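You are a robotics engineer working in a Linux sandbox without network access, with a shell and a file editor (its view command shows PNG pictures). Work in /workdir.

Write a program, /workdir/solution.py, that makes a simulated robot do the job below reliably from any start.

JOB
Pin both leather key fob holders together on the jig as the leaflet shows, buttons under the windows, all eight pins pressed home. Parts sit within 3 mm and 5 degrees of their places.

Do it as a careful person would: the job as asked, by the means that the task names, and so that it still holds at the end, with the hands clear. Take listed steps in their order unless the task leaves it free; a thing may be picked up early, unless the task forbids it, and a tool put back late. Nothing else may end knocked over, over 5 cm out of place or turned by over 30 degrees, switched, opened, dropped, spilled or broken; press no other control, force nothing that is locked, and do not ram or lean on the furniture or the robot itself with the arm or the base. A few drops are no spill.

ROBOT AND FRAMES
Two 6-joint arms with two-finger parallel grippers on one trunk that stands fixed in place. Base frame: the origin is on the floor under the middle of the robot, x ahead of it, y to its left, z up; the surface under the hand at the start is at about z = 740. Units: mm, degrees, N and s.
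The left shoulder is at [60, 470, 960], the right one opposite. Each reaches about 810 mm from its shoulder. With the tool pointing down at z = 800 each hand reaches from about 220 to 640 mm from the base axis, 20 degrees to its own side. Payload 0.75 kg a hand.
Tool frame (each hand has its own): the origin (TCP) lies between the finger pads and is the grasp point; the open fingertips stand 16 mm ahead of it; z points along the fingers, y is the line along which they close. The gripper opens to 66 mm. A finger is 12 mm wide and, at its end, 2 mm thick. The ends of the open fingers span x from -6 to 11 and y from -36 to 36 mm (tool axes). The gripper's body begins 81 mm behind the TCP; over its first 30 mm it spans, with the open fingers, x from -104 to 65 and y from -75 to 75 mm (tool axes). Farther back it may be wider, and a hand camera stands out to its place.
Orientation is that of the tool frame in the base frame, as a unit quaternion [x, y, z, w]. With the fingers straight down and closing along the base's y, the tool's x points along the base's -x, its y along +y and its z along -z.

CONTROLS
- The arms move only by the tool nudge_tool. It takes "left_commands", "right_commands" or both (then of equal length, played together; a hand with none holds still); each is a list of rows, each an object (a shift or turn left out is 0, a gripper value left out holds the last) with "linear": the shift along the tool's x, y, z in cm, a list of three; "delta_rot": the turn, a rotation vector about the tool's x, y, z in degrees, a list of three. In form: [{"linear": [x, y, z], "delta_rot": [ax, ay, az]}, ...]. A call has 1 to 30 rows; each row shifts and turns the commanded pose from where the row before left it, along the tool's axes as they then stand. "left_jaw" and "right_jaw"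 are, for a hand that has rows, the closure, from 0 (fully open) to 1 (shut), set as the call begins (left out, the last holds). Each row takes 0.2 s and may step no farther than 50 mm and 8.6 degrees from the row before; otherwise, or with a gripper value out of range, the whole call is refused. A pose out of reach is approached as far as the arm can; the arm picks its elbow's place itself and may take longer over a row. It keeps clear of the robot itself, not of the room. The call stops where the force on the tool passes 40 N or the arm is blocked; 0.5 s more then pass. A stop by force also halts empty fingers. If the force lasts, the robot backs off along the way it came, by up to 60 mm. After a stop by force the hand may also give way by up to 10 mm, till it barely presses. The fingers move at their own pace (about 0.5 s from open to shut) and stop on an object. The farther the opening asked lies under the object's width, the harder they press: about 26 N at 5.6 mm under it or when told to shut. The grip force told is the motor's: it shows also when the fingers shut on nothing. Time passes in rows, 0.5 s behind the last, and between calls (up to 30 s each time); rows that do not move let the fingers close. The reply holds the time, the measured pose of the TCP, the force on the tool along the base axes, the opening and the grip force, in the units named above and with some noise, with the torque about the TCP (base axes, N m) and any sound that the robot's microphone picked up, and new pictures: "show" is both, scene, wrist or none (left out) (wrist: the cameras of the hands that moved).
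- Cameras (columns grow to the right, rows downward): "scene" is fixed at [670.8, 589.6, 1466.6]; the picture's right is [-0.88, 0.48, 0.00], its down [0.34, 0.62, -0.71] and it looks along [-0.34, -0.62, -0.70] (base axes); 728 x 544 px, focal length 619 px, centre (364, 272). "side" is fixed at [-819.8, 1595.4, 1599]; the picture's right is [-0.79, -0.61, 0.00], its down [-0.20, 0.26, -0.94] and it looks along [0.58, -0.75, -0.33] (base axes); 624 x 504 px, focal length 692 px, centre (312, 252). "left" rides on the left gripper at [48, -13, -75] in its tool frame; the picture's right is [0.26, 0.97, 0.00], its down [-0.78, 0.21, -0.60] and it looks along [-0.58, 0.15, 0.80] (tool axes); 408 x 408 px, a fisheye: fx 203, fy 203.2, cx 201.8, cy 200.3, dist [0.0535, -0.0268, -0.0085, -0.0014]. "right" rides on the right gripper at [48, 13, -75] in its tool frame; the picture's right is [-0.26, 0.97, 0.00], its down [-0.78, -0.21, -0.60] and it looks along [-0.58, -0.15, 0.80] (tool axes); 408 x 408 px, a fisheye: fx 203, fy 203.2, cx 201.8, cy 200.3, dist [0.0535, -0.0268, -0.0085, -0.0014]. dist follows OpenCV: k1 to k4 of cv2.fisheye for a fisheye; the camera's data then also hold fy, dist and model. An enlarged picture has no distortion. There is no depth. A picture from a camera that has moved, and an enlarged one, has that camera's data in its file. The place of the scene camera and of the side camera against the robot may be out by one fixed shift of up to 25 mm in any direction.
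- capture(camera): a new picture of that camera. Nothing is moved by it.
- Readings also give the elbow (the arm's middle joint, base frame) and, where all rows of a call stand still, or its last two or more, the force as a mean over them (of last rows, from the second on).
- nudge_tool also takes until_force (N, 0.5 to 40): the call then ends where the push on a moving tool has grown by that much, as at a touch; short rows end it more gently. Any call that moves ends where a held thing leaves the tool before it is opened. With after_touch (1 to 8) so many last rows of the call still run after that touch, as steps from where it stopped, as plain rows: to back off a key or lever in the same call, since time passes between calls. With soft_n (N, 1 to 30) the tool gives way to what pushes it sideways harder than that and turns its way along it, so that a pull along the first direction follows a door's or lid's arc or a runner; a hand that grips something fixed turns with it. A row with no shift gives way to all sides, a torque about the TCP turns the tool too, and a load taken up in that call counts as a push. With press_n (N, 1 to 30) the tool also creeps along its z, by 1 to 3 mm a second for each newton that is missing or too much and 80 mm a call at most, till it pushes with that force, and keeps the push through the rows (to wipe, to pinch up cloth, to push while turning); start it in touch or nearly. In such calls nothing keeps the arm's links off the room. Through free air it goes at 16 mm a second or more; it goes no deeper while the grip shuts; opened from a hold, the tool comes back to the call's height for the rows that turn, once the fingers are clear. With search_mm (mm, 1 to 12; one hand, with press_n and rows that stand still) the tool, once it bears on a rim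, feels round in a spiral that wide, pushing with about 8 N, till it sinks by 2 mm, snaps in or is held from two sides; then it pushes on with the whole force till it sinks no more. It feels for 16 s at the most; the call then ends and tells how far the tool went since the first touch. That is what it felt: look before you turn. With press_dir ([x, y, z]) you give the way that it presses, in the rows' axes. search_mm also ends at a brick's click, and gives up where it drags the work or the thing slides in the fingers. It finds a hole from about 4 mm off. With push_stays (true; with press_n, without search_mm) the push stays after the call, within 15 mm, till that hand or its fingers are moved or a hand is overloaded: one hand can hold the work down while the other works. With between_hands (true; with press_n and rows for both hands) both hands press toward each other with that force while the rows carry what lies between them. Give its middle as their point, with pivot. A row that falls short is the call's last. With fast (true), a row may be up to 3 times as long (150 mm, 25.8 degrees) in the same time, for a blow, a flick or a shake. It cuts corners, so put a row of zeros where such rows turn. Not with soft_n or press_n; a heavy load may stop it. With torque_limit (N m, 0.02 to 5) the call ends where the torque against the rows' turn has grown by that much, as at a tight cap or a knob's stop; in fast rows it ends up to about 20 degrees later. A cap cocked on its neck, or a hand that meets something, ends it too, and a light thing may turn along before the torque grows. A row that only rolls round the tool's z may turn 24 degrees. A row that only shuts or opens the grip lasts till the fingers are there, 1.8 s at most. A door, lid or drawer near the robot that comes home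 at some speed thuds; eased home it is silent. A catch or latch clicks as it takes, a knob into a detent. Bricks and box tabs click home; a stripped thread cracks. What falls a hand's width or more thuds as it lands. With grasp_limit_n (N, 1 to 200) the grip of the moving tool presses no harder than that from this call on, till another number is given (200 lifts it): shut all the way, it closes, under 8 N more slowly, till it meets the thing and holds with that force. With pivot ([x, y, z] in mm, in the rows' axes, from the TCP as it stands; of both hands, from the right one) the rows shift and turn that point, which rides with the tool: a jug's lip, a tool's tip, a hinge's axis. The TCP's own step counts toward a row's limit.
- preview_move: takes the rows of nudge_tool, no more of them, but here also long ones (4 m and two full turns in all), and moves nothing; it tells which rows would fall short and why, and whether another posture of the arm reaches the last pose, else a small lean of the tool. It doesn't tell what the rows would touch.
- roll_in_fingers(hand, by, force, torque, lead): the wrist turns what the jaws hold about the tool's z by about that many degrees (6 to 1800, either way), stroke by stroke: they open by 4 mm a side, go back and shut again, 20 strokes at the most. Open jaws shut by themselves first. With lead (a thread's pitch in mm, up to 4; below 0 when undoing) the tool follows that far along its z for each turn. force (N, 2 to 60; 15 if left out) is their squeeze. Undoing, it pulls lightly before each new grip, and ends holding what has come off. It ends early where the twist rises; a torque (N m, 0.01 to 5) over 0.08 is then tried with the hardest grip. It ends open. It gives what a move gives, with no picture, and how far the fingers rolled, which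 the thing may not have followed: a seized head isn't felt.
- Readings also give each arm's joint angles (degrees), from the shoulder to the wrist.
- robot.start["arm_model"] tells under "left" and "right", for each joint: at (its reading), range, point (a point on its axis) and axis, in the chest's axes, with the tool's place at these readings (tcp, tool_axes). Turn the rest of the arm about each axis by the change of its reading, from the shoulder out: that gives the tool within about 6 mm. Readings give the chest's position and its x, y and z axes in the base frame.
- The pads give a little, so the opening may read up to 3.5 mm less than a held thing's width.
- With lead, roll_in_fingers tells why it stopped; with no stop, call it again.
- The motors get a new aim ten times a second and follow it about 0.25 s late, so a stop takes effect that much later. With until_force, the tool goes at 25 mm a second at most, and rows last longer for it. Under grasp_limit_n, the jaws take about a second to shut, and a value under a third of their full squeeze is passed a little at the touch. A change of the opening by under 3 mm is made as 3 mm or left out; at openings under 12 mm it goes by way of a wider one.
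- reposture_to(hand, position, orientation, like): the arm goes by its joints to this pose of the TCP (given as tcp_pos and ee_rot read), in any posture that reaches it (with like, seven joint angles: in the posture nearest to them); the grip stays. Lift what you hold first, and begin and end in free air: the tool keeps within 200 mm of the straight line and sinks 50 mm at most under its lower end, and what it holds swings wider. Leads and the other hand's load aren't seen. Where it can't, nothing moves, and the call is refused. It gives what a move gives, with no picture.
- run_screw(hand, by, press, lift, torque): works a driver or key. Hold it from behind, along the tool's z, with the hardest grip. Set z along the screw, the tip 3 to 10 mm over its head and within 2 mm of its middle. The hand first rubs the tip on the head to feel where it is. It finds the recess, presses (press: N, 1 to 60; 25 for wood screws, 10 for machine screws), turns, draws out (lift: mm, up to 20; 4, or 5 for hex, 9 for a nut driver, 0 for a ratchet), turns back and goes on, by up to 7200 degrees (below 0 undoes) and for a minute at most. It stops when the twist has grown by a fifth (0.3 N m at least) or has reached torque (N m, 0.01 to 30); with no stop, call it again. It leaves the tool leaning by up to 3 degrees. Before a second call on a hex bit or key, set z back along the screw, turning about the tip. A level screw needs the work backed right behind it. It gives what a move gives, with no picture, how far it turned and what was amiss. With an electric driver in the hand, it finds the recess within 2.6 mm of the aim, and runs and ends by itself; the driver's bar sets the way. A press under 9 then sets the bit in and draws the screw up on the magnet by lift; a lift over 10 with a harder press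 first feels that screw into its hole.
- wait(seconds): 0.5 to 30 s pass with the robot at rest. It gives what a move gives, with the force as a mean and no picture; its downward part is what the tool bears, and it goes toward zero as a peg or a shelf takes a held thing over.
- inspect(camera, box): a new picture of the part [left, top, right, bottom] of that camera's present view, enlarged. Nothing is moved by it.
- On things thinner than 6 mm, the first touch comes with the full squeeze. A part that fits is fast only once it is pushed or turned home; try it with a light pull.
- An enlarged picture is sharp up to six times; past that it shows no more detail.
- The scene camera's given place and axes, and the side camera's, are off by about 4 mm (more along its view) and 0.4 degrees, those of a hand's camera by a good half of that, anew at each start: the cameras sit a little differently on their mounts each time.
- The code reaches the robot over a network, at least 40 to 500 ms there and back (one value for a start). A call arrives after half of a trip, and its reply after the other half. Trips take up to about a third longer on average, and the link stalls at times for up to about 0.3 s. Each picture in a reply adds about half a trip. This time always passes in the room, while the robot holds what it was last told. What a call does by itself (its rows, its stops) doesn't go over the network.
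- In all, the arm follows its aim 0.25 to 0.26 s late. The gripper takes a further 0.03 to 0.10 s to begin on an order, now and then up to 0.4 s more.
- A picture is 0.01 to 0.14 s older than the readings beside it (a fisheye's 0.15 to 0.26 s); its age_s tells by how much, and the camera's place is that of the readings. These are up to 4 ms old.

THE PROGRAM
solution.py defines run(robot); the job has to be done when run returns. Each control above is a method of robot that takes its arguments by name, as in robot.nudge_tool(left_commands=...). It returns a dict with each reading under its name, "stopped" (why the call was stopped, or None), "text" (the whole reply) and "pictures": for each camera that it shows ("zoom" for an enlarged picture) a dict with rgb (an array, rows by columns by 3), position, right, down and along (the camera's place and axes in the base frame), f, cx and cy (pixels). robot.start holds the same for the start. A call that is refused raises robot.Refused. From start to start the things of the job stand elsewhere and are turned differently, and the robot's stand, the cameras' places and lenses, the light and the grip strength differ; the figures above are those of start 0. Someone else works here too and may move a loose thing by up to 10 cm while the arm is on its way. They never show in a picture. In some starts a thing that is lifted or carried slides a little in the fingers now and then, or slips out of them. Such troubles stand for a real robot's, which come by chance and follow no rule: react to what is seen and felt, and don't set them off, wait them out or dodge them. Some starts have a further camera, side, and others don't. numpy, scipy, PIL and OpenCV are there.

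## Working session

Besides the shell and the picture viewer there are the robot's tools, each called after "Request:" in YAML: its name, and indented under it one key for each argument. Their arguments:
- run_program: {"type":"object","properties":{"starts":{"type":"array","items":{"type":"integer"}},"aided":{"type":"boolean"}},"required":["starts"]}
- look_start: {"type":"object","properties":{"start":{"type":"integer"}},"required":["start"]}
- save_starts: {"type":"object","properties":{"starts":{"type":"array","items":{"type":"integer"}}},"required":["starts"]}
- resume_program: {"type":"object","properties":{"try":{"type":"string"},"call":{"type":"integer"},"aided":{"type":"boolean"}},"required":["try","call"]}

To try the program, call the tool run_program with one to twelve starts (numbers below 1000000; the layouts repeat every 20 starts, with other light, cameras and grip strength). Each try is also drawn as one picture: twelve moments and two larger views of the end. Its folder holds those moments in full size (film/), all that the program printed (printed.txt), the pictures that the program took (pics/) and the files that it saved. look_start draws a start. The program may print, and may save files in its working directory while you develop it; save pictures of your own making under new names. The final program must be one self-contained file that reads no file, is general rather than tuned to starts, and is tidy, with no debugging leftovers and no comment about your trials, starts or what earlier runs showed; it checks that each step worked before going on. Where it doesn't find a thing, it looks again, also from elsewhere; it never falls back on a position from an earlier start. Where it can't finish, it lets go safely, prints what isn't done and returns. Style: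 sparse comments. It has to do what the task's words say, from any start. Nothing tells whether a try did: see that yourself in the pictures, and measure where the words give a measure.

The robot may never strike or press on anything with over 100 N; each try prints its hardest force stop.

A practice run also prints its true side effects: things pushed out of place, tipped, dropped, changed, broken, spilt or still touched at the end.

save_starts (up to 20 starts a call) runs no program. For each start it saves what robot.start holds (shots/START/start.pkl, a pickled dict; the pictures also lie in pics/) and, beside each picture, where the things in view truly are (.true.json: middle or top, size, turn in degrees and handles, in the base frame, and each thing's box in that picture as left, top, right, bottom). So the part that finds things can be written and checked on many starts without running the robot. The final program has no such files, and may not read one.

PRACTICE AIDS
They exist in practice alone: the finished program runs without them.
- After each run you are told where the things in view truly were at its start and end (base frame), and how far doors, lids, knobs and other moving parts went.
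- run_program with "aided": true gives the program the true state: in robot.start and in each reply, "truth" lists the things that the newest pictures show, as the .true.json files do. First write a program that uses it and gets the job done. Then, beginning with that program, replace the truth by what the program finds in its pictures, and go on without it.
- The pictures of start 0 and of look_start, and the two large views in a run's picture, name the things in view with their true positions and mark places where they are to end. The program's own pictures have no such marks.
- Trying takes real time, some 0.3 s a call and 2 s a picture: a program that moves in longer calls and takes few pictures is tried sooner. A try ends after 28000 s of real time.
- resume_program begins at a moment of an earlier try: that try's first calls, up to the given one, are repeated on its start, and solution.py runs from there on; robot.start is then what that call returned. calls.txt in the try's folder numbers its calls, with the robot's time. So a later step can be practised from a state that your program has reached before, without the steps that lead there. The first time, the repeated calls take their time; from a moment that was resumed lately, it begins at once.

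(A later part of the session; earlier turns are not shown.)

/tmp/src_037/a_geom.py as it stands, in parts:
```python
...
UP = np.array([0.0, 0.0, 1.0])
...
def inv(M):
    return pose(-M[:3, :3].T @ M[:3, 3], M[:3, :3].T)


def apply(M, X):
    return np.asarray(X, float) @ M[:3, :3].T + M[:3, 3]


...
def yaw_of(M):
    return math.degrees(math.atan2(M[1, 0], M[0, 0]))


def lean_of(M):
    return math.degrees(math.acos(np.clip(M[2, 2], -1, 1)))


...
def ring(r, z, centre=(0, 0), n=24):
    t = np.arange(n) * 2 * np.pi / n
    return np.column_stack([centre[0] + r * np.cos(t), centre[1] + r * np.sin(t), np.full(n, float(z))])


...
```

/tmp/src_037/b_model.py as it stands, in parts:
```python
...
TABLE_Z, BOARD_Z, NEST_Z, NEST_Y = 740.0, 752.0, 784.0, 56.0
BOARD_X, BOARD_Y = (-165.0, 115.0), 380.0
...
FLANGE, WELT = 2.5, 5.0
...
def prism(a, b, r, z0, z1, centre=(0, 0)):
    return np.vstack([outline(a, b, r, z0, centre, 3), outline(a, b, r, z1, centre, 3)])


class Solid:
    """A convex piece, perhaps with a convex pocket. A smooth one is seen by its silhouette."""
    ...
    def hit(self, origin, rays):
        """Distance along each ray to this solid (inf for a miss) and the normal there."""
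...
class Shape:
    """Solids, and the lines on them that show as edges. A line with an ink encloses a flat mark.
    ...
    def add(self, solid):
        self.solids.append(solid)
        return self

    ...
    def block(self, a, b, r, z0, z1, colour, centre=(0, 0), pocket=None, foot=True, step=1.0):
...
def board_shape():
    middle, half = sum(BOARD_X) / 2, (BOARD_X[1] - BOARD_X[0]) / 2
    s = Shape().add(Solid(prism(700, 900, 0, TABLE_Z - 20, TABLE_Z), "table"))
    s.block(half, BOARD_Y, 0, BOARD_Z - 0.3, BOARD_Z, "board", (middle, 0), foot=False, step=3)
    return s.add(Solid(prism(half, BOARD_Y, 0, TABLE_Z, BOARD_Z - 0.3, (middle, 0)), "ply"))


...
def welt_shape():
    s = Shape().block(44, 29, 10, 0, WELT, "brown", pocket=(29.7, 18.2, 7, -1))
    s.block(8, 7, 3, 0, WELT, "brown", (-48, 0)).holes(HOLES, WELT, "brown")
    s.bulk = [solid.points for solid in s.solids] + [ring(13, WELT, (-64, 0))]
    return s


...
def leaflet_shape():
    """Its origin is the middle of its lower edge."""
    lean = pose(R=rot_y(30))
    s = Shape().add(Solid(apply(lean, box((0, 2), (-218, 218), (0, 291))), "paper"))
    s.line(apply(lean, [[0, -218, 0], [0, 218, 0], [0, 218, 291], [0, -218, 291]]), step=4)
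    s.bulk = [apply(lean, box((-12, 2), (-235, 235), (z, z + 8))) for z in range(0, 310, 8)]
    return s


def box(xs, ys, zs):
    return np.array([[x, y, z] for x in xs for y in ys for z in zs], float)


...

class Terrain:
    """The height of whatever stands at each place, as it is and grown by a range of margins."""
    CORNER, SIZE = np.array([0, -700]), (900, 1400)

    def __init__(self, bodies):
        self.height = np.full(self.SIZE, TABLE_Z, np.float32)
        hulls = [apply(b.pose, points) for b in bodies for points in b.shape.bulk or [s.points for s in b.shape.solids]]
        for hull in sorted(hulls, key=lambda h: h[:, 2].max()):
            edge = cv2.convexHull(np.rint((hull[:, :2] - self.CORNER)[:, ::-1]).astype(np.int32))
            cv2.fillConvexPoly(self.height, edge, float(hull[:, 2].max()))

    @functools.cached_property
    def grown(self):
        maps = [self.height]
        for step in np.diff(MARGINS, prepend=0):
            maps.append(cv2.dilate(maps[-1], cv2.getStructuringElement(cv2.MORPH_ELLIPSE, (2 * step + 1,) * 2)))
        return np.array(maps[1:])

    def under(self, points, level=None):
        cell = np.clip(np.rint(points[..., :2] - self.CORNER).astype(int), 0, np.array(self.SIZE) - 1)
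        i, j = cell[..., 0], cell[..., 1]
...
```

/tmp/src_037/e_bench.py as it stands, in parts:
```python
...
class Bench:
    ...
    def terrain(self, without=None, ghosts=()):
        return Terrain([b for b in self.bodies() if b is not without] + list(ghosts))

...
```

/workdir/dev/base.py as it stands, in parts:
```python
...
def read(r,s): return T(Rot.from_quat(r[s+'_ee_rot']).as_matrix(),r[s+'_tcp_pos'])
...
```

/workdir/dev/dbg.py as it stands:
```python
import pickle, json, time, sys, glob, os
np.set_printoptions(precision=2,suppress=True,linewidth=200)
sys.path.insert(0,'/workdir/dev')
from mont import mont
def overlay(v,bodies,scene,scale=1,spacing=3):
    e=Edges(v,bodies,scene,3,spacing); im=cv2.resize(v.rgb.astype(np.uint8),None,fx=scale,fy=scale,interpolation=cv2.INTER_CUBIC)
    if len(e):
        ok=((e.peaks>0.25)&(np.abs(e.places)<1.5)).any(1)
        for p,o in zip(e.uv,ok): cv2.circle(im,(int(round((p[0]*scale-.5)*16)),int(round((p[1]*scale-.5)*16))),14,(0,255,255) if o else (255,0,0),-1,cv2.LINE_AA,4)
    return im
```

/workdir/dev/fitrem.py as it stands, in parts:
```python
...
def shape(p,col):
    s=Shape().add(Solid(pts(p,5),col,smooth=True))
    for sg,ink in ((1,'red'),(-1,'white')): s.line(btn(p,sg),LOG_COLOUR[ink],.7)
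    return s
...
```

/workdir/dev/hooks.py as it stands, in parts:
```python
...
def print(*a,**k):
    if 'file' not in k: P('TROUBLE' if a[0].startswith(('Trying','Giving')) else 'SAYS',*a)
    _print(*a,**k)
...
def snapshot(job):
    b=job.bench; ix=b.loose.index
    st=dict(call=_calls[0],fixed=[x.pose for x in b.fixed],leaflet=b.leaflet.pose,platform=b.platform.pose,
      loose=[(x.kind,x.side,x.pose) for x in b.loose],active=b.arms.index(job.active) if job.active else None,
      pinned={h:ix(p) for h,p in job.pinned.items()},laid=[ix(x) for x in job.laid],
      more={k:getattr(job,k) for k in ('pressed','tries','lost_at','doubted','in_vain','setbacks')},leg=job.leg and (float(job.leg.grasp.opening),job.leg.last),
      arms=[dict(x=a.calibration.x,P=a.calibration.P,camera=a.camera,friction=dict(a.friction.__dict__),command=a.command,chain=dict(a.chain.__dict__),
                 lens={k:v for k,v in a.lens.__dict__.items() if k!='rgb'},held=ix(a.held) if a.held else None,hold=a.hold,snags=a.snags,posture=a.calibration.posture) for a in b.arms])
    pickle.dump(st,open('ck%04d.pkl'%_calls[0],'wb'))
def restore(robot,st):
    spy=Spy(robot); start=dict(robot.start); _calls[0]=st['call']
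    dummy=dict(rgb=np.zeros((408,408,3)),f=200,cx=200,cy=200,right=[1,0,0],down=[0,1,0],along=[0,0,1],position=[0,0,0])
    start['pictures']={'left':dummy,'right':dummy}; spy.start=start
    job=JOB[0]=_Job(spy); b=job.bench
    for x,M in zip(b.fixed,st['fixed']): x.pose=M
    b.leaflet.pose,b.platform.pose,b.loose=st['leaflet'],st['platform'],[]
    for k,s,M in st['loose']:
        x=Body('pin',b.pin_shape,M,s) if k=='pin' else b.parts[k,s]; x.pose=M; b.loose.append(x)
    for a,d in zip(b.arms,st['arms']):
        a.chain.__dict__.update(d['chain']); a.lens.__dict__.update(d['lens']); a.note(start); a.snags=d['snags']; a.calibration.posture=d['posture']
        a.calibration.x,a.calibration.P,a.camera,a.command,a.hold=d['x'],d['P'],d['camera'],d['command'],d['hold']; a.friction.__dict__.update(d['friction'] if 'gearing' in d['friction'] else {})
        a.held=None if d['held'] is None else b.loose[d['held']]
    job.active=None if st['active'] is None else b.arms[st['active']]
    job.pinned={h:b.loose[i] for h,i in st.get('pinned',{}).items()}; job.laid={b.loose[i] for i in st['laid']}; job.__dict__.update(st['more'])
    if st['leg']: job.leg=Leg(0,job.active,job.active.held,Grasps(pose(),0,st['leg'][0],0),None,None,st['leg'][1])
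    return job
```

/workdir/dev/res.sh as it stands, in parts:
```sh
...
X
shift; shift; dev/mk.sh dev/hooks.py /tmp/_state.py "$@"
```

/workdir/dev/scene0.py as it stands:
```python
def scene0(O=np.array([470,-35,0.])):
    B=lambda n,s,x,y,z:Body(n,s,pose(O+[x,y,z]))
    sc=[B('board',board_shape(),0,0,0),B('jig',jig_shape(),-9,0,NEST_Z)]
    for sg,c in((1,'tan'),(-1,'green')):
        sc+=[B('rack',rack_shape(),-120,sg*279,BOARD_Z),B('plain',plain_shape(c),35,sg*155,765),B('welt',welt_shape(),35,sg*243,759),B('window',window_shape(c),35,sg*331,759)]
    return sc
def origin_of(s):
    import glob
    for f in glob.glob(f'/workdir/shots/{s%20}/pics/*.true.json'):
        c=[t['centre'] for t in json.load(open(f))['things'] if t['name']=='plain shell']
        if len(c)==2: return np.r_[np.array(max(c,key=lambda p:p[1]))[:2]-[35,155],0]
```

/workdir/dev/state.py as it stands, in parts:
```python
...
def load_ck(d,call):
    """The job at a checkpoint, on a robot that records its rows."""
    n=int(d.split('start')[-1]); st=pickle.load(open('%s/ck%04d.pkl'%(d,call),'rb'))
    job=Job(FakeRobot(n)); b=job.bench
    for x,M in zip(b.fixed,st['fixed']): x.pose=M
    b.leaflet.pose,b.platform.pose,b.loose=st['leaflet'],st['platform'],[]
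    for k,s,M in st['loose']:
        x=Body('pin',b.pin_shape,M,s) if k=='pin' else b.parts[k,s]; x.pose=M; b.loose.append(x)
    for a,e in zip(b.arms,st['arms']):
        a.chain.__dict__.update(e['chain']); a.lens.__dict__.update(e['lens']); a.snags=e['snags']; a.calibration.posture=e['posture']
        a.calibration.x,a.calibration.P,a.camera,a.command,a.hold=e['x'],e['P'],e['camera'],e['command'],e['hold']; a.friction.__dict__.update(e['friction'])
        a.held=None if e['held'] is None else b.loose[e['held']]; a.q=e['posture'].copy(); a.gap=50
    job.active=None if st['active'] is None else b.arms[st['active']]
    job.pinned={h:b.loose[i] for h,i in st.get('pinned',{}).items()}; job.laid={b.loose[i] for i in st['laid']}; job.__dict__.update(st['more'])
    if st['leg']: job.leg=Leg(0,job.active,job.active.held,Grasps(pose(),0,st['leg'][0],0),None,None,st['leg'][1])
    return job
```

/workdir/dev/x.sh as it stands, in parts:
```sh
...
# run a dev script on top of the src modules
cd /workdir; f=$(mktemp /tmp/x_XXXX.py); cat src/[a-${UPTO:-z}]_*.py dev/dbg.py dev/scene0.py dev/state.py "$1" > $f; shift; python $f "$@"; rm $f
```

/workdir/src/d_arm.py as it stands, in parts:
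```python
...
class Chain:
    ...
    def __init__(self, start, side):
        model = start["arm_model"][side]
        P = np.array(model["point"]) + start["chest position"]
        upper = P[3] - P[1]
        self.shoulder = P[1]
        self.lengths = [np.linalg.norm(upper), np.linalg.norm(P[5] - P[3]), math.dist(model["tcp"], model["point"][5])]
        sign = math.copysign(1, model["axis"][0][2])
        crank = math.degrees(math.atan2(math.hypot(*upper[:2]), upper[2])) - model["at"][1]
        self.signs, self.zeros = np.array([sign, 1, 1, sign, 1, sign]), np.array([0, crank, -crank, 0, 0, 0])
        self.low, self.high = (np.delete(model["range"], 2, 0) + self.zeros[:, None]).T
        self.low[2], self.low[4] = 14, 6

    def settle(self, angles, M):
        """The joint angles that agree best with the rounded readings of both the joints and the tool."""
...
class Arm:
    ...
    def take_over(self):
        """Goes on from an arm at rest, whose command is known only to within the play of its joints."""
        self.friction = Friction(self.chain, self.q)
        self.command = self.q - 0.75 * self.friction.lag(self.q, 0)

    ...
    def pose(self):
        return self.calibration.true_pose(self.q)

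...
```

```bash
cd /workdir; python - <<'X'
s=open('src/b_model.py').read()
s=s.replace('''    s = Shape().add(Solid(prism(700, 900, 0, TABLE_Z - 20, TABLE_Z), "table"))
    s.block(half, BOARD_Y, 0, BOARD_Z - 0.3, BOARD_Z, "board", (middle, 0), foot=False, step=3)
    return''','''    s = Shape().add(Solid(prism(700, 900, 0, TABLE_Z - 20, TABLE_Z), "table"))
    s.block(half, BOARD_Y, 0, BOARD_Z - 0.3, BOARD_Z, "board", (middle, 0), foot=False, step=3)
    s.bulk = s.solids[1:]
    return''')
s=s.replace('''    s.bulk = [solid.points for solid in s.solids] + [ring(13, WELT, (-64, 0))]
''','''    s.bulk = s.solids + [Solid(prism(13, 13, 13, 1, WELT, (-64, 0)), "steel")]
''')
s=s.replace('''    s.bulk = [apply(lean, box((-12, 2), (-235, 235), (z, z + 8))) for z in range(0, 310, 8)]
''','''    s.bulk = [Solid(apply(lean, box((-14, 2), (-235, 235), (-10, 310))), "paper")]
''')
a=s.index('class Terrain:'); b=s.index('    @functools.cached_property\n    def grown')
s=s[:a]+'''@functools.lru_cache(200)
def relief_of(solid, place):
    """The cells of the terrain that a solid may cover, and its height over each."""
    M = np.reshape(place, (4, 4))
    corners = apply(M, solid.points)[:, :2] - Terrain.CORNER
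    low, high = np.clip([corners.min(0), corners.max(0) + 2], 0, Terrain.SIZE).astype(int)
    cells, sky = np.s_[low[0]:high[0], low[1]:high[1]], M[:3, 3] + 1e6 * UP
    rays = np.vstack([np.mgrid[cells].reshape(2, -1) + (Terrain.CORNER - sky[:2])[:, None], np.full(np.prod(high - low), -1e6)]).T
    depth = solid.hit(apply(inv(M), sky), rays @ M[:3, :3] / 1e6)[0]
    return cells, (sky[2] - depth).reshape(high - low)


class Terrain:
    """The height of whatever stands at each place, as it is and grown by a range of margins."""
    CORNER, SIZE = np.array([0, -700]), (900, 1400)

    def __init__(self, bodies):
        self.height = np.full(self.SIZE, TABLE_Z, np.float32)
        for body in bodies:
            for solid in body.shape.bulk or body.shape.solids:
                cells, height = relief_of(solid, tuple(body.pose.flat))
                self.height[cells] = np.maximum(self.height[cells], height)

'''+s[b:]
open('src/b_model.py','w').write(s)

s=open('src/d_arm.py').read()
s=s.replace('''        self.low[2], self.low[4] = 14, 6
''','''        self.low[2], self.low[4] = 14, 6
        self.high[1] += 3  # the shoulder works well right up to its limit
''')
open('src/d_arm.py','w').write(s)

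s=open('dev/state.py').read()
s=s.replace("; a.friction.__dict__.update(e['friction'])","")
open('dev/state.py','w').write(s)
s=open('dev/hooks.py').read()
s=s.replace("friction=dict(a.friction.__dict__)","friction=(a.friction.x,a.friction.P)")
s=s.replace("""        a.calibration.x,a.calibration.P,a.camera,a.command,a.hold=d['x'],d['P'],d['camera'],d['command'],d['hold']; a.friction.__dict__.update(d['friction'] if 'gearing' in d['friction'] else {})
""","""        a.calibration.x,a.calibration.P,a.camera,a.hold=d['x'],d['P'],d['camera'],d['hold']; a.take_over()
        if isinstance(d['friction'],tuple): a.command=d['command']; a.friction.x,a.friction.P=d['friction']
        else: a.chain.high=a.chain.high+[0,3,0,0,0,0]
""")
open('dev/hooks.py','w').write(s)
s=open('dev/state.py').read()
s=s.replace("a.gap=50","a.gap=50\n        if isinstance(e['friction'],dict): a.chain.high=a.chain.high+[0,3,0,0,0,0]")
open('dev/state.py','w').write(s)
X
cat > /tmp/t15.py <<'X'
job=load_ck('runs/037_start32',int(sys.argv[1])); b=job.bench
for k in range(3):
    t=time.time(); T=b.terrain(); t1=time.time(); T.grown; print(t1-t,time.time()-t1)
h=T.height[280:680,300:1100]; im=np.clip((h-740)*4,0,255).astype(np.uint8); cv2.imwrite('/tmp/a.png',cv2.applyColorMap(cv2.resize(im[::-1,::-1],None,fx=1.5,fy=1.5),cv2.COLORMAP_TURBO))
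for x in b.parts.values(): print(x,x.at,yaw_of(x.pose),lean_of(x.pose))
X
ls runs/037_start32/ck* | tail -22 | xargs -n1 basename | tr '\n' ' '; ls runs/037_start5/ck* | xargs -n1 basename | tr '\n' ' '; grep -n "TROUBLE\|DRAG\|confirm\|PICK" runs/037_start32/dbg.txt | sed -n '/\[42/,$p' | head -24 | cut -c1-200
```

```text
ck0303.pkl ck0349.pkl ck0406.pkl ck0426.pkl ck0430.pkl ck0455.pkl ck0474.pkl ck0493.pkl ck0514.pkl ck0520.pkl ck0539.pkl ck0562.pkl ck0585.pkl ck0607.pkl ck0628.pkl ck0648.pkl ck0668.pkl ck0690.pkl ck0710.pkl ck0732.pkl ck0754.pkl ck0781.pkl ck0053.pkl ck0084.pkl ck0105.pkl ck0110.pkl 361:[424] TROUBLE Trying again: the right arm was stopped on its way.
364:[430]  confirm True green window shell at [  21.2 -122.   765.5] rot [12.4 -0.4  2.3] 0.80/340 o055_conf.jpg
365:[430] DRAG ['green window shell at [  21.2 -122.   765.5] rot [12.4 -0.4  2.3]']
378:[453] DRAGGED ['green window shell at [  21.8 -122.8  765.7] rot [12.5 -0.6  2. ]'] right head 59 tilt 9 camz 0.2 yz -0.0
379:[453] TROUBLE Trying again: the green window shell did not budge.
380:[455] DRAG ['green window shell at [  21.8 -122.8  765.7] rot [12.5 -0.6  2. ]']
395:[474] DRAGGED ['green window shell at [  26.5 -124.3  765.2] rot [11.9 -0.4 -0.3]'] right head 104 tilt 10 camz 0.2 yz 0.0
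396:[474] DRAG ['green window shell at [  26.5 -124.3  765.2] rot [11.9 -0.4 -0.3]']
411:[493] DRAGGED ['green window shell at [  24.9 -129.9  760.3] rot [ 1.8 -1.  -3.1]'] right head -4 tilt 9 camz 0.2 yz 0.0
412:[493] DRAG ['green window shell at [  24.9 -129.9  760.3] rot [ 1.8 -1.  -3.1]']
428:[514] DRAGGED ['green window shell at [  22.8 -131.8  759.3] rot [-1.1 -0.7 -0.1]'] right head 2 tilt 10 camz 0.2 yz -0.0
429:[514] PICK right green window shell at [  22.8 -131.8  759.3] rot [-1.1 -0.7 -0.1] head -165 tilt 4 camz -0.1 yz 0.0 w 41.5 open 50.0 cost 4.65 last True
432:[518] TROUBLE Trying again: the green window shell needs another grasp.
433:[520] DRAG ['green window shell at [  23.  -132.2  758. ] rot [-6.  -1.8 -0.5]']
448:[539] DRAGGED ['green window shell at [  20.5 -131.7  757.5] rot [-8.2 -1.7 -0.1]'] right head -3 tilt 9 camz 0.2 yz 0.0
449:[539] DRAG ['green window shell at [  20.5 -131.7  757.5] rot [-8.2 -1.7 -0.1]']
464:[560] DRAGGED ['green window shell at [  19.6 -131.   757.5] rot [-8.5 -2.1 -0.3]'] right head 66 tilt 9 camz 0.2 yz -0.0
465:[560] TROUBLE Trying again: the green window shell did not budge.
466:[562] DRAG ['green window shell at [  19.6 -131.   757.5] rot [-8.5 -2.1 -0.3]']
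481:[585] DRAGGED ['green window shell at [  26.5 -133.7  757.9] rot [-7.6 -2.5 -6.1]'] right head 108 tilt 10 camz 0.2 yz -0.0
482:[585] DRAG ['green window shell at [  26.5 -133.7  757.9] rot [-7.6 -2.5 -6.1]']
497:[607] DRAGGED ['green window shell at [  23.4 -134.1  757.8] rot [-7.  -0.8 -6.4]'] right head 112 tilt 10 camz 0.2 yz -0.0
498:[607] DRAG ['green window shell at [  23.4 -134.1  757.8] rot [-7.  -0.8 -6.4]']
512:[628] DRAGGED ['green window shell at [  33.9 -136.7  757.1] rot [-8.2 -1.2 -1.6]'] right head -48 tilt 10 camz 0.2 yz 0.0
```

```bash
cd /workdir; ls; wc -l src/*.py; cat dev/mk.sh; cat dev/x.sh; cat /tmp/t15.py
```

```text
dev
pics
runs
shots
solution.py
src
start0
  111 src/a_geom.py
  309 src/b_model.py
  275 src/c_vision.py
  349 src/d_arm.py
  271 src/e_bench.py
  263 src/f_plan.py
  470 src/g_job.py
 2048 total
#!/bin/bash
# build solution.py from the src modules plus an experiment
cd /workdir; cat src/[a-${UPTO:-z}]_*.py "$@" > solution.py; python -c "import ast;ast.parse(open('solution.py').read())"
#!/bin/bash
# run a dev script on top of the src modules
cd /workdir; f=$(mktemp /tmp/x_XXXX.py); cat src/[a-${UPTO:-z}]_*.py dev/dbg.py dev/scene0.py dev/state.py "$1" > $f; shift; python $f "$@"; rm $f
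job=load_ck('runs/037_start32',int(sys.argv[1])); b=job.bench
for k in range(3):
    t=time.time(); T=b.terrain(); t1=time.time(); T.grown; print(t1-t,time.time()-t1)
h=T.height[280:680,300:1100]; im=np.clip((h-740)*4,0,255).astype(np.uint8); cv2.imwrite('/tmp/a.png',cv2.applyColorMap(cv2.resize(im[::-1,::-1],None,fx=1.5,fy=1.5),cv2.COLORMAP_TURBO))
for x in b.parts.values(): print(x,x.at,yaw_of(x.pose),lean_of(x.pose))
```

```bash
cd /workdir; cat src/a_geom.py src/b_model.py
```

```text
"""Pins two leather key fob holders together on their jig.

Millimetres and degrees throughout. The arms' readings are only a first guess: every grasp and
every placing is steered by fitting a 3D model of the kit to the hand cameras' pictures.
"""
import copy
import functools
import math
import re

import cv2
import numpy as np
from scipy.spatial import ConvexHull
from scipy.spatial.transform import Rotation

UP = np.array([0.0, 0.0, 1.0])


# ---------------------------------------------------------------- geometry

def unit(v):
    v = np.asarray(v, float)
    return v / (np.linalg.norm(v, axis=-1, keepdims=True) + 1e-12)


def turn(v):
    return cv2.Rodrigues(np.radians(np.asarray(v, float)))[0]


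def turn_of(R):
    return np.degrees(Rotation.from_matrix(R).as_rotvec())


def rot_y(a):
    c, s = math.cos(math.radians(a)), math.sin(math.radians(a))
    return np.array([[c, 0, s], [0, 1, 0], [-s, 0, c]])


def rot_z(a):
    c, s = math.cos(math.radians(a)), math.sin(math.radians(a))
    return np.array([[c, -s, 0], [s, c, 0], [0, 0, 1]])


def pose(p=(0, 0, 0), R=np.eye(3)):
    M = np.zeros(np.broadcast_shapes(np.shape(p)[:-1], np.shape(R)[:-2]) + (4, 4))
    M[..., :3, :3], M[..., :3, 3], M[..., 3, 3] = R, p, 1
    return M


def inv(M):
    return pose(-M[:3, :3].T @ M[:3, 3], M[:3, :3].T)


def apply(M, X):
    return np.asarray(X, float) @ M[:3, :3].T + M[:3, 3]


def shifted(M, d):
    return pose(M[..., :3, 3] + d, M[..., :3, :3])


def twist(x, centre):
    """The motion that turns by x[3:] about centre and shifts by x[:3]."""
    R = turn(x[3:])
    return pose(centre + x[:3] - R @ centre, R)


def gap_between(A, B):
    """Shift and turn that lead from pose A to pose B, in base axes."""
    return np.r_[B[:3, 3] - A[:3, 3], turn_of(B[:3, :3] @ A[:3, :3].T)]


def yaw_of(M):
    return math.degrees(math.atan2(M[1, 0], M[0, 0]))


def lean_of(M):
    return math.degrees(math.acos(np.clip(M[2, 2], -1, 1)))


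def frame_along(z):
    z = unit(z)
    x = unit(np.cross(UP, z)) if abs(z[2]) < 0.99 else unit(np.cross([0, 1, 0], z))
    return np.column_stack([x, np.cross(z, x), z])


def outline(a, b, r, z, centre=(0, 0), n=6):
    """A rounded rectangle of half sizes a and b, anticlockwise."""
    pts = []
    for k, (sx, sy) in enumerate(((1, 1), (-1, 1), (-1, -1), (1, -1))):
        for t in (np.linspace(0, 90, n + 1) if r > 0 else [45]):
            t = math.radians(t + 90 * k)
            pts.append([centre[0] + sx * (a - r) + r * math.cos(t), centre[1] + sy * (b - r) + r * math.sin(t), z])
    pts = np.array(pts)
    return pts[np.linalg.norm(pts - np.roll(pts, 1, 0), axis=1) > 1e-6]


def ring(r, z, centre=(0, 0), n=24):
    t = np.arange(n) * 2 * np.pi / n
    return np.column_stack([centre[0] + r * np.cos(t), centre[1] + r * np.sin(t), np.full(n, float(z))])


def along_loop(loop, step):
    """Evenly spaced points on a closed line, and its direction at each."""
    seg = np.roll(loop, -1, 0) - loop
    length = np.linalg.norm(seg, axis=1)
    ends = np.r_[0, np.cumsum(length)]
    n = max(8, int(round(ends[-1] / step)))
    s = (np.arange(n) + 0.5) * ends[-1] / n
    i = np.searchsorted(ends, s) - 1
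    return loop[i] + seg[i] * ((s - ends[i]) / length[i])[:, None], unit(seg[i])


# ---------------------------------------------------------------- the kit's shapes

# Colours as a share of the board's.
COLOURS = {
    "board": (1, 1, 1), "table": (.5, .6, .52), "wood": (.78, .6, .42), "ply": (.7, .55, .35),
    "nest": (.7, .72, .77), "label": (.33, .4, .55), "tan": (1, .76, .49), "green": (.28, .41, .31),
    "brown": (.6, .42, .33), "rack": (.97, .72, .48), "black": (.2, .2, .2), "blue": (.26, .33, .5),
    "red": (1.15, .4, .3), "white": (1.25, 1.25, 1.25), "brass": (.8, .6, .24), "steel": (.85, .85, .85),
    "finger": (.15, .15, .15), "paper": (1.35, 1.3, 1.2)}
LOG_COLOUR = {name: np.log(c) for name, c in COLOURS.items()}

TABLE_Z, BOARD_Z, NEST_Z, NEST_Y = 740.0, 752.0, 784.0, 56.0
BOARD_X, BOARD_Y = (-165.0, 115.0), 380.0
HOLES = [(x, y) for x in (36.5, -36.5) for y in (21.5, -21.5)]
FLANGE, WELT = 2.5, 5.0
LAYERS = {"plain shell": 1.2, "remote": 6.8, "welt": 3.4, "window shell": 8.7}
LEATHER = {1: "tan", -1: "green"}
REMOTE = {1: "black", -1: "blue"}
PIN_RADIUS, PIN_TOP, PIN_COLLAR, PIN_TIP = 6.1, 6.5, -16.0, -34.5
PAD = np.array([3.5, 0.0, 16.0])  # middle of the fingertips' ends, in tool axes


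def planes_of(points):
    eq = ConvexHull(points).equations
    eq = eq[np.unique(np.round(eq, 3) + 0.0, axis=0, return_index=True)[1]]
    return eq[:, :3], -eq[:, 3]


def prism(a, b, r, z0, z1, centre=(0, 0)):
    return np.vstack([outline(a, b, r, z0, centre, 3), outline(a, b, r, z1, centre, 3)])


class Solid:
    """A convex piece, perhaps with a convex pocket. A smooth one is seen by its silhouette."""

    def __init__(self, points, colour, pocket=None, smooth=False):
        self.points, self.colour, self.smooth = np.array(points, float), colour, smooth
        self.normals, self.offsets = planes_of(self.points)
        self.pocket = None if pocket is None else planes_of(pocket)
        self.centre = (self.points.min(0) + self.points.max(0)) / 2
        self.radius = np.linalg.norm(self.points - self.centre, axis=1).max()

    def hit(self, origin, rays):
        """Distance along each ray to this solid (inf for a miss) and the normal there."""
        near, far, face, _ = clip_rays(self.normals, self.offsets, origin, rays)
        normal = self.normals[face]
        if self.pocket is not None:
            p_near, p_far, _, p_face = clip_rays(*self.pocket, origin, rays)
            inside = (p_near < near) & (p_far > near)
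            near = np.where(inside, p_far, near)
            normal = np.where(inside[:, None], -self.pocket[0][p_face], normal)
        return np.where((near < far) & (near > 0), near, np.inf), normal


def clip_rays(normals, offsets, origin, rays):
    slope = rays @ normals.T
    slope[np.abs(slope) < 1e-9] = 1e-9
    t = (offsets - normals @ origin) / slope
    entering, leaving = np.where(slope < 0, t, -np.inf), np.where(slope > 0, t, np.inf)
    i, j, rows = entering.argmax(1), leaving.argmin(1), np.arange(len(rays))
    return entering[rows, i], leaving[rows, j], i, j


class Shape:
    """Solids, and the lines on them that show as edges. A line with an ink encloses a flat mark.

    The bulk, where given, is what the hands keep off in place of the solids.
    """

    def __init__(self):
        self.solids, self.lines, self.bulk = [], [], None

    def add(self, solid):
        self.solids.append(solid)
        return self

    def line(self, loop, ink=None, step=1.0):
        points, directions = along_loop(loop, step)
        self.lines.append((points, directions, ink, np.linalg.norm(np.ptp(loop, axis=0))))
        return self

    def block(self, a, b, r, z0, z1, colour, centre=(0, 0), pocket=None, foot=True, step=1.0):
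        cut = None if pocket is None else prism(*pocket[:3], pocket[3], z1 + 1, centre)
        self.add(Solid(prism(a, b, r, z0, z1, centre), colour, cut))
        self.line(outline(a, b, r, z1, centre), step=step)
        if foot:
            self.line(outline(a, b, r, z0, centre), step=step)
        if pocket is not None:
            self.line(outline(*pocket[:3], z1, centre), step=step)
        return self

    def holes(self, places, z, colour, r=1.6):
        for place in places:
            self.line(ring(r, z, place), LOG_COLOUR[colour] - 0.8, 0.5)
        return self


def platform_shape():
    return Shape().add(Solid(box((-300, 205), (-620, 620), (TABLE_Z, 845)), "finger"))


def board_shape():
    middle, half = sum(BOARD_X) / 2, (BOARD_X[1] - BOARD_X[0]) / 2
    s = Shape().add(Solid(prism(700, 900, 0, TABLE_Z - 20, TABLE_Z), "table"))
    s.block(half, BOARD_Y, 0, BOARD_Z - 0.3, BOARD_Z, "board", (middle, 0), foot=False, step=3)
    s.bulk = s.solids[1:]
    return s.add(Solid(prism(half, BOARD_Y, 0, TABLE_Z, BOARD_Z - 0.3, (middle, 0)), "ply"))


def rack_shape():
    s = Shape().block(12, 74, 0, 0, 21.2, "rack", foot=False, step=2)
    return s.holes([(0, y) for y in (-57, -19, 19, 57)], 21.2, "rack", 1.7)


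def rests_shape():
    """The blocks that the leather parts lie on at first."""
    s = Shape()
    for k in (1, -1):
        s.block(20, 12, 0, BOARD_Z, 759, "rack", (35, 155.3 * k), foot=False, step=2)
        for x, y in ((-1.5, 243.3), (71.5, 243.3), (-1.5, 331.3), (71.5, 331.3)):
            s.block(4, 14.7, 0, BOARD_Z, 759, "rack", (x, y * k), foot=False, step=2)
    return s


def jig_shape():
    """Its origin lies between the nests, level with their tops."""
    s = Shape().block(60, 100, 0, -31, -27.5, "black", (-6, 0), step=2)
    s.add(Solid(np.vstack([prism(58.6, 98.6, 0, -27.5, -16, (-6, 0)), outline(57, 97, 0, -14.2, (-6, 0))]),
                "wood", smooth=True))
    s.line(outline(5.2, 18.4, 0, -13.7, (-56, 0)), LOG_COLOUR["label"])
    for y in (NEST_Y, -NEST_Y):
        s.block(44, 29, 10, -14, 0, "nest", (0, y), (32.8, 21.3, 8, -6.5))
        s.holes([(hx, y + hy) for hx, hy in HOLES], 0, "nest", 1.5)
    return s


def plain_shape(colour):
    s = Shape().block(44, 29, 10, 0, FLANGE, colour, pocket=(29.7, 18.2, 7, -3.3))
    boss = np.vstack([prism(32.25, 20.75, 8, -4.5, 0), outline(30.75, 19.25, 7, -6, n=3)])
    s.add(Solid(boss, colour, prism(29.7, 18.2, 7, -3.3, 1)))
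    return s.holes(HOLES, FLANGE, colour)


def welt_shape():
    s = Shape().block(44, 29, 10, 0, WELT, "brown", pocket=(29.7, 18.2, 7, -1))
    s.block(8, 7, 3, 0, WELT, "brown", (-48, 0)).holes(HOLES, WELT, "brown")
    s.bulk = s.solids + [Solid(prism(13, 13, 13, 1, WELT, (-64, 0)), "steel")]
    return s


def window_shape(colour):
    s = Shape().block(44, 29, 10, 0, FLANGE, colour).holes(HOLES, FLANGE, colour)
    dome = np.vstack([prism(32.25, 20.75, 8, FLANGE, 10), outline(30.25, 18.75, 7, 12, n=3)])
    s.add(Solid(dome, colour, prism(8.1, 13, 4, 0, 13, (14.8, 0))))
    return s.line(outline(8.1, 13, 4, 11.7, (14.8, 0)))


def remote_shape(colour):
    body = [outline(22.1 + 6.9 * math.cos(t), 10.5 + 6.9 * math.cos(t), 0.7 + 6.9 * math.cos(t),
                    side * (2 + 6.9 * math.sin(t)), n=5)
            for side in (1, -1) for t in np.radians(np.linspace(0, 90, 6))]
    s = Shape().add(Solid(np.vstack(body), colour, smooth=True))
    for y, ink in ((5.67, "red"), (-5.67, "white")):
        s.line(outline(5.05, 4.6, 2.4, 9.6, (14.6, y)), LOG_COLOUR[ink], 0.7)
    return s


def pin_shape():
    """Its z runs from the tip to the head, its origin is the middle of the head."""
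    s = Shape()
    head = [(5.15, PIN_TOP), (6, 5.5), (PIN_RADIUS, 4.5), (PIN_RADIUS, -4.8), (5.7, -5.8), (2.8, -7.7)]
    for colour, profile in (("brass", head), ("brass", [(2.75, -7.7), (2.75, -11.9)]),
                            ("brass", [(2.75, -11.9), (3.85, -13.7), (3.85, PIN_COLLAR)]),
                            ("steel", [(1.12, PIN_COLLAR), (1.12, -29.7), (0.12, PIN_TIP)])):
        s.add(Solid(np.vstack([ring(r, z, n=20) for r, z in profile]), colour, smooth=True))
    return s


def leaflet_shape():
    """Its origin is the middle of its lower edge."""
    lean = pose(R=rot_y(30))
    s = Shape().add(Solid(apply(lean, box((0, 2), (-218, 218), (0, 291))), "paper"))
    s.line(apply(lean, [[0, -218, 0], [0, 218, 0], [0, 218, 291], [0, -218, 291]]), step=4)
    s.bulk = [Solid(apply(lean, box((-14, 2), (-235, 235), (-10, 310))), "paper")]
    return s


def box(xs, ys, zs):
    return np.array([[x, y, z] for x in xs for y in ys for z in zs], float)


def finger_shape(side):
    """In tool axes, for shut jaws; the first solid is the wedge that grips."""
    def section(back):
        return box((PAD[0] + 5 + 0.2 * back, PAD[0] - 5 - 0.35 * back),
                   (side * (0.1 * back - 0.13), side * (1.5 + 0.455 * back)), [PAD[2] - back])
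    s = Shape().add(Solid(np.vstack([section(0), section(62)]), "finger", smooth=True))
    knuckle = [[20 + 11.5 * math.cos(t), side * y, -53 + 11.5 * math.sin(t)] for t in np.arange(10) * np.pi / 5
               for y in (7, 34)]
    return s.add(Solid(np.vstack([knuckle, box((-29, 27), (side * 6, side * 34), (-48, -80))]), "finger"))


def palm_shape(side):
    s = Shape().add(Solid(box((-24, 27), (-77, 77), (-78, -104)), "finger"))
    s.add(Solid(box((-35, 35), (-35, 35), (-104, -230)), "finger"))
    s.add(Solid([[x, y, z] for y in (-28, 28) for x, z in ((-107, -96), (-122, -124), (-80, -146), (-20, -130),
                                                           (-20, -100))], "finger"))
    return s.add(Solid(box((27, 64), (-13 * side - 13, -13 * side + 13), (-70, -100)), "finger"))


class Body:
    def __init__(self, kind, shape, place, side=0):
        self.kind, self.shape, self.pose, self.side = kind, shape, place, side

    def __str__(self):
        return f"{self.shape.solids[0].colour} {self.kind}"

    @property
    def at(self):
        return self.pose[:3, 3]


def corners_of(body, margin=0.0):
    points = np.vstack([solid.points for solid in body.shape.solids])
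    return apply(body.pose, box(*zip(points.min(0) - margin, points.max(0) + margin)))


def surface_of(solids, step=1.5):
    points = []
    for solid in solids:
        for corner in solid.points[ConvexHull(solid.points).simplices]:
            n = int(np.ptp(corner, axis=0).max() / step) + 1
            a, b = np.triu_indices(n + 1)
            points.append(np.column_stack([a, b - a, n - b]) / n @ corner)
    return np.vstack(points)


# ---------------------------------------------------------------- keeping clear

MARGINS = np.array([1, 2, 3, 5, 8, 12, 18, 26])


@functools.lru_cache(None)
def rind_of(shape):
    points = surface_of(shape.solids)
    return points[np.unique(np.floor(points / 2.5), axis=0, return_index=True)[1]]


@functools.lru_cache(None)
def skin_of(shape):
    """Points over a part of the hand, closer together near the fingertips, each with its margin's number."""
    points = surface_of(shape.solids)
    level = np.searchsorted(MARGINS, np.minimum(0.4 + 0.06 * np.linalg.norm(points - PAD, axis=1), 8))
    cells = np.column_stack([np.floor(points / (1.2 + 1.3 * MARGINS[level])[:, None]), level])
    order = np.argsort(-np.linalg.norm(points - points.mean(0), axis=1))
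    keep = order[np.unique(cells[order], axis=0, return_index=True)[1]]
    return points[keep], level[keep]


@functools.lru_cache(200)
def relief_of(solid, place):
    """The cells of the terrain that a solid may cover, and its height over each."""
    M = np.reshape(place, (4, 4))
    corners = apply(M, solid.points)[:, :2] - Terrain.CORNER
    low, high = np.clip([corners.min(0), corners.max(0) + 2], 0, Terrain.SIZE).astype(int)
    cells, sky = np.s_[low[0]:high[0], low[1]:high[1]], M[:3, 3] + 1e6 * UP
    rays = np.vstack([np.mgrid[cells].reshape(2, -1) + (Terrain.CORNER - sky[:2])[:, None], np.full(np.prod(high - low), -1e6)]).T
    depth = solid.hit(apply(inv(M), sky), rays @ M[:3, :3] / 1e6)[0]
    return cells, (sky[2] - depth).reshape(high - low)


class Terrain:
    """The height of whatever stands at each place, as it is and grown by a range of margins."""
    CORNER, SIZE = np.array([0, -700]), (900, 1400)

    def __init__(self, bodies):
        self.height = np.full(self.SIZE, TABLE_Z, np.float32)
        for body in bodies:
            for solid in body.shape.bulk or body.shape.solids:
                cells, height = relief_of(solid, tuple(body.pose.flat))
                self.height[cells] = np.maximum(self.height[cells], height)

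    def grown(self):
        maps = [self.height]
        for step in np.diff(MARGINS, prepend=0):
            maps.append(cv2.dilate(maps[-1], cv2.getStructuringElement(cv2.MORPH_ELLIPSE, (2 * step + 1,) * 2)))
        return np.array(maps[1:])

    def under(self, points, level=None):
        cell = np.clip(np.rint(points[..., :2] - self.CORNER).astype(int), 0, np.array(self.SIZE) - 1)
        i, j = cell[..., 0], cell[..., 1]
        return self.height[i, j] if level is None else self.grown[level, i, j]

    def clearance(self, arm, T, opening, wider=0, load=()):
        """How far the hand at each pose may sink before it comes within its margins of something."""
        parts = [skin_of(body.shape) for body in arm.fingers + [arm.palm]]
        parts.append((np.reshape(load, (-1, 3)), np.full(len(load), 2)))
        points, level = (np.concatenate(a) for a in zip(*parts))
        spread = np.repeat([f.side / 2 for f in arm.fingers] + [0, 0], [len(part[0]) for part in parts])
        opening, gaps = np.broadcast_to(opening, len(T)), [np.zeros(0)]
        for k in range(0, len(T), 200):
            M = T[k:k + 200]
            X = points @ np.swapaxes(M[:, :3, :3], 1, 2) + M[:, None, :3, 3]
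            X += np.outer(opening[k:k + 200], spread)[..., None] * M[:, None, :3, 1]
            gaps.append((X[..., 2] - self.under(X, np.minimum(level + wider, 7)) - 0.6 * MARGINS[level]).min(1))
        return np.concatenate(gaps)
```

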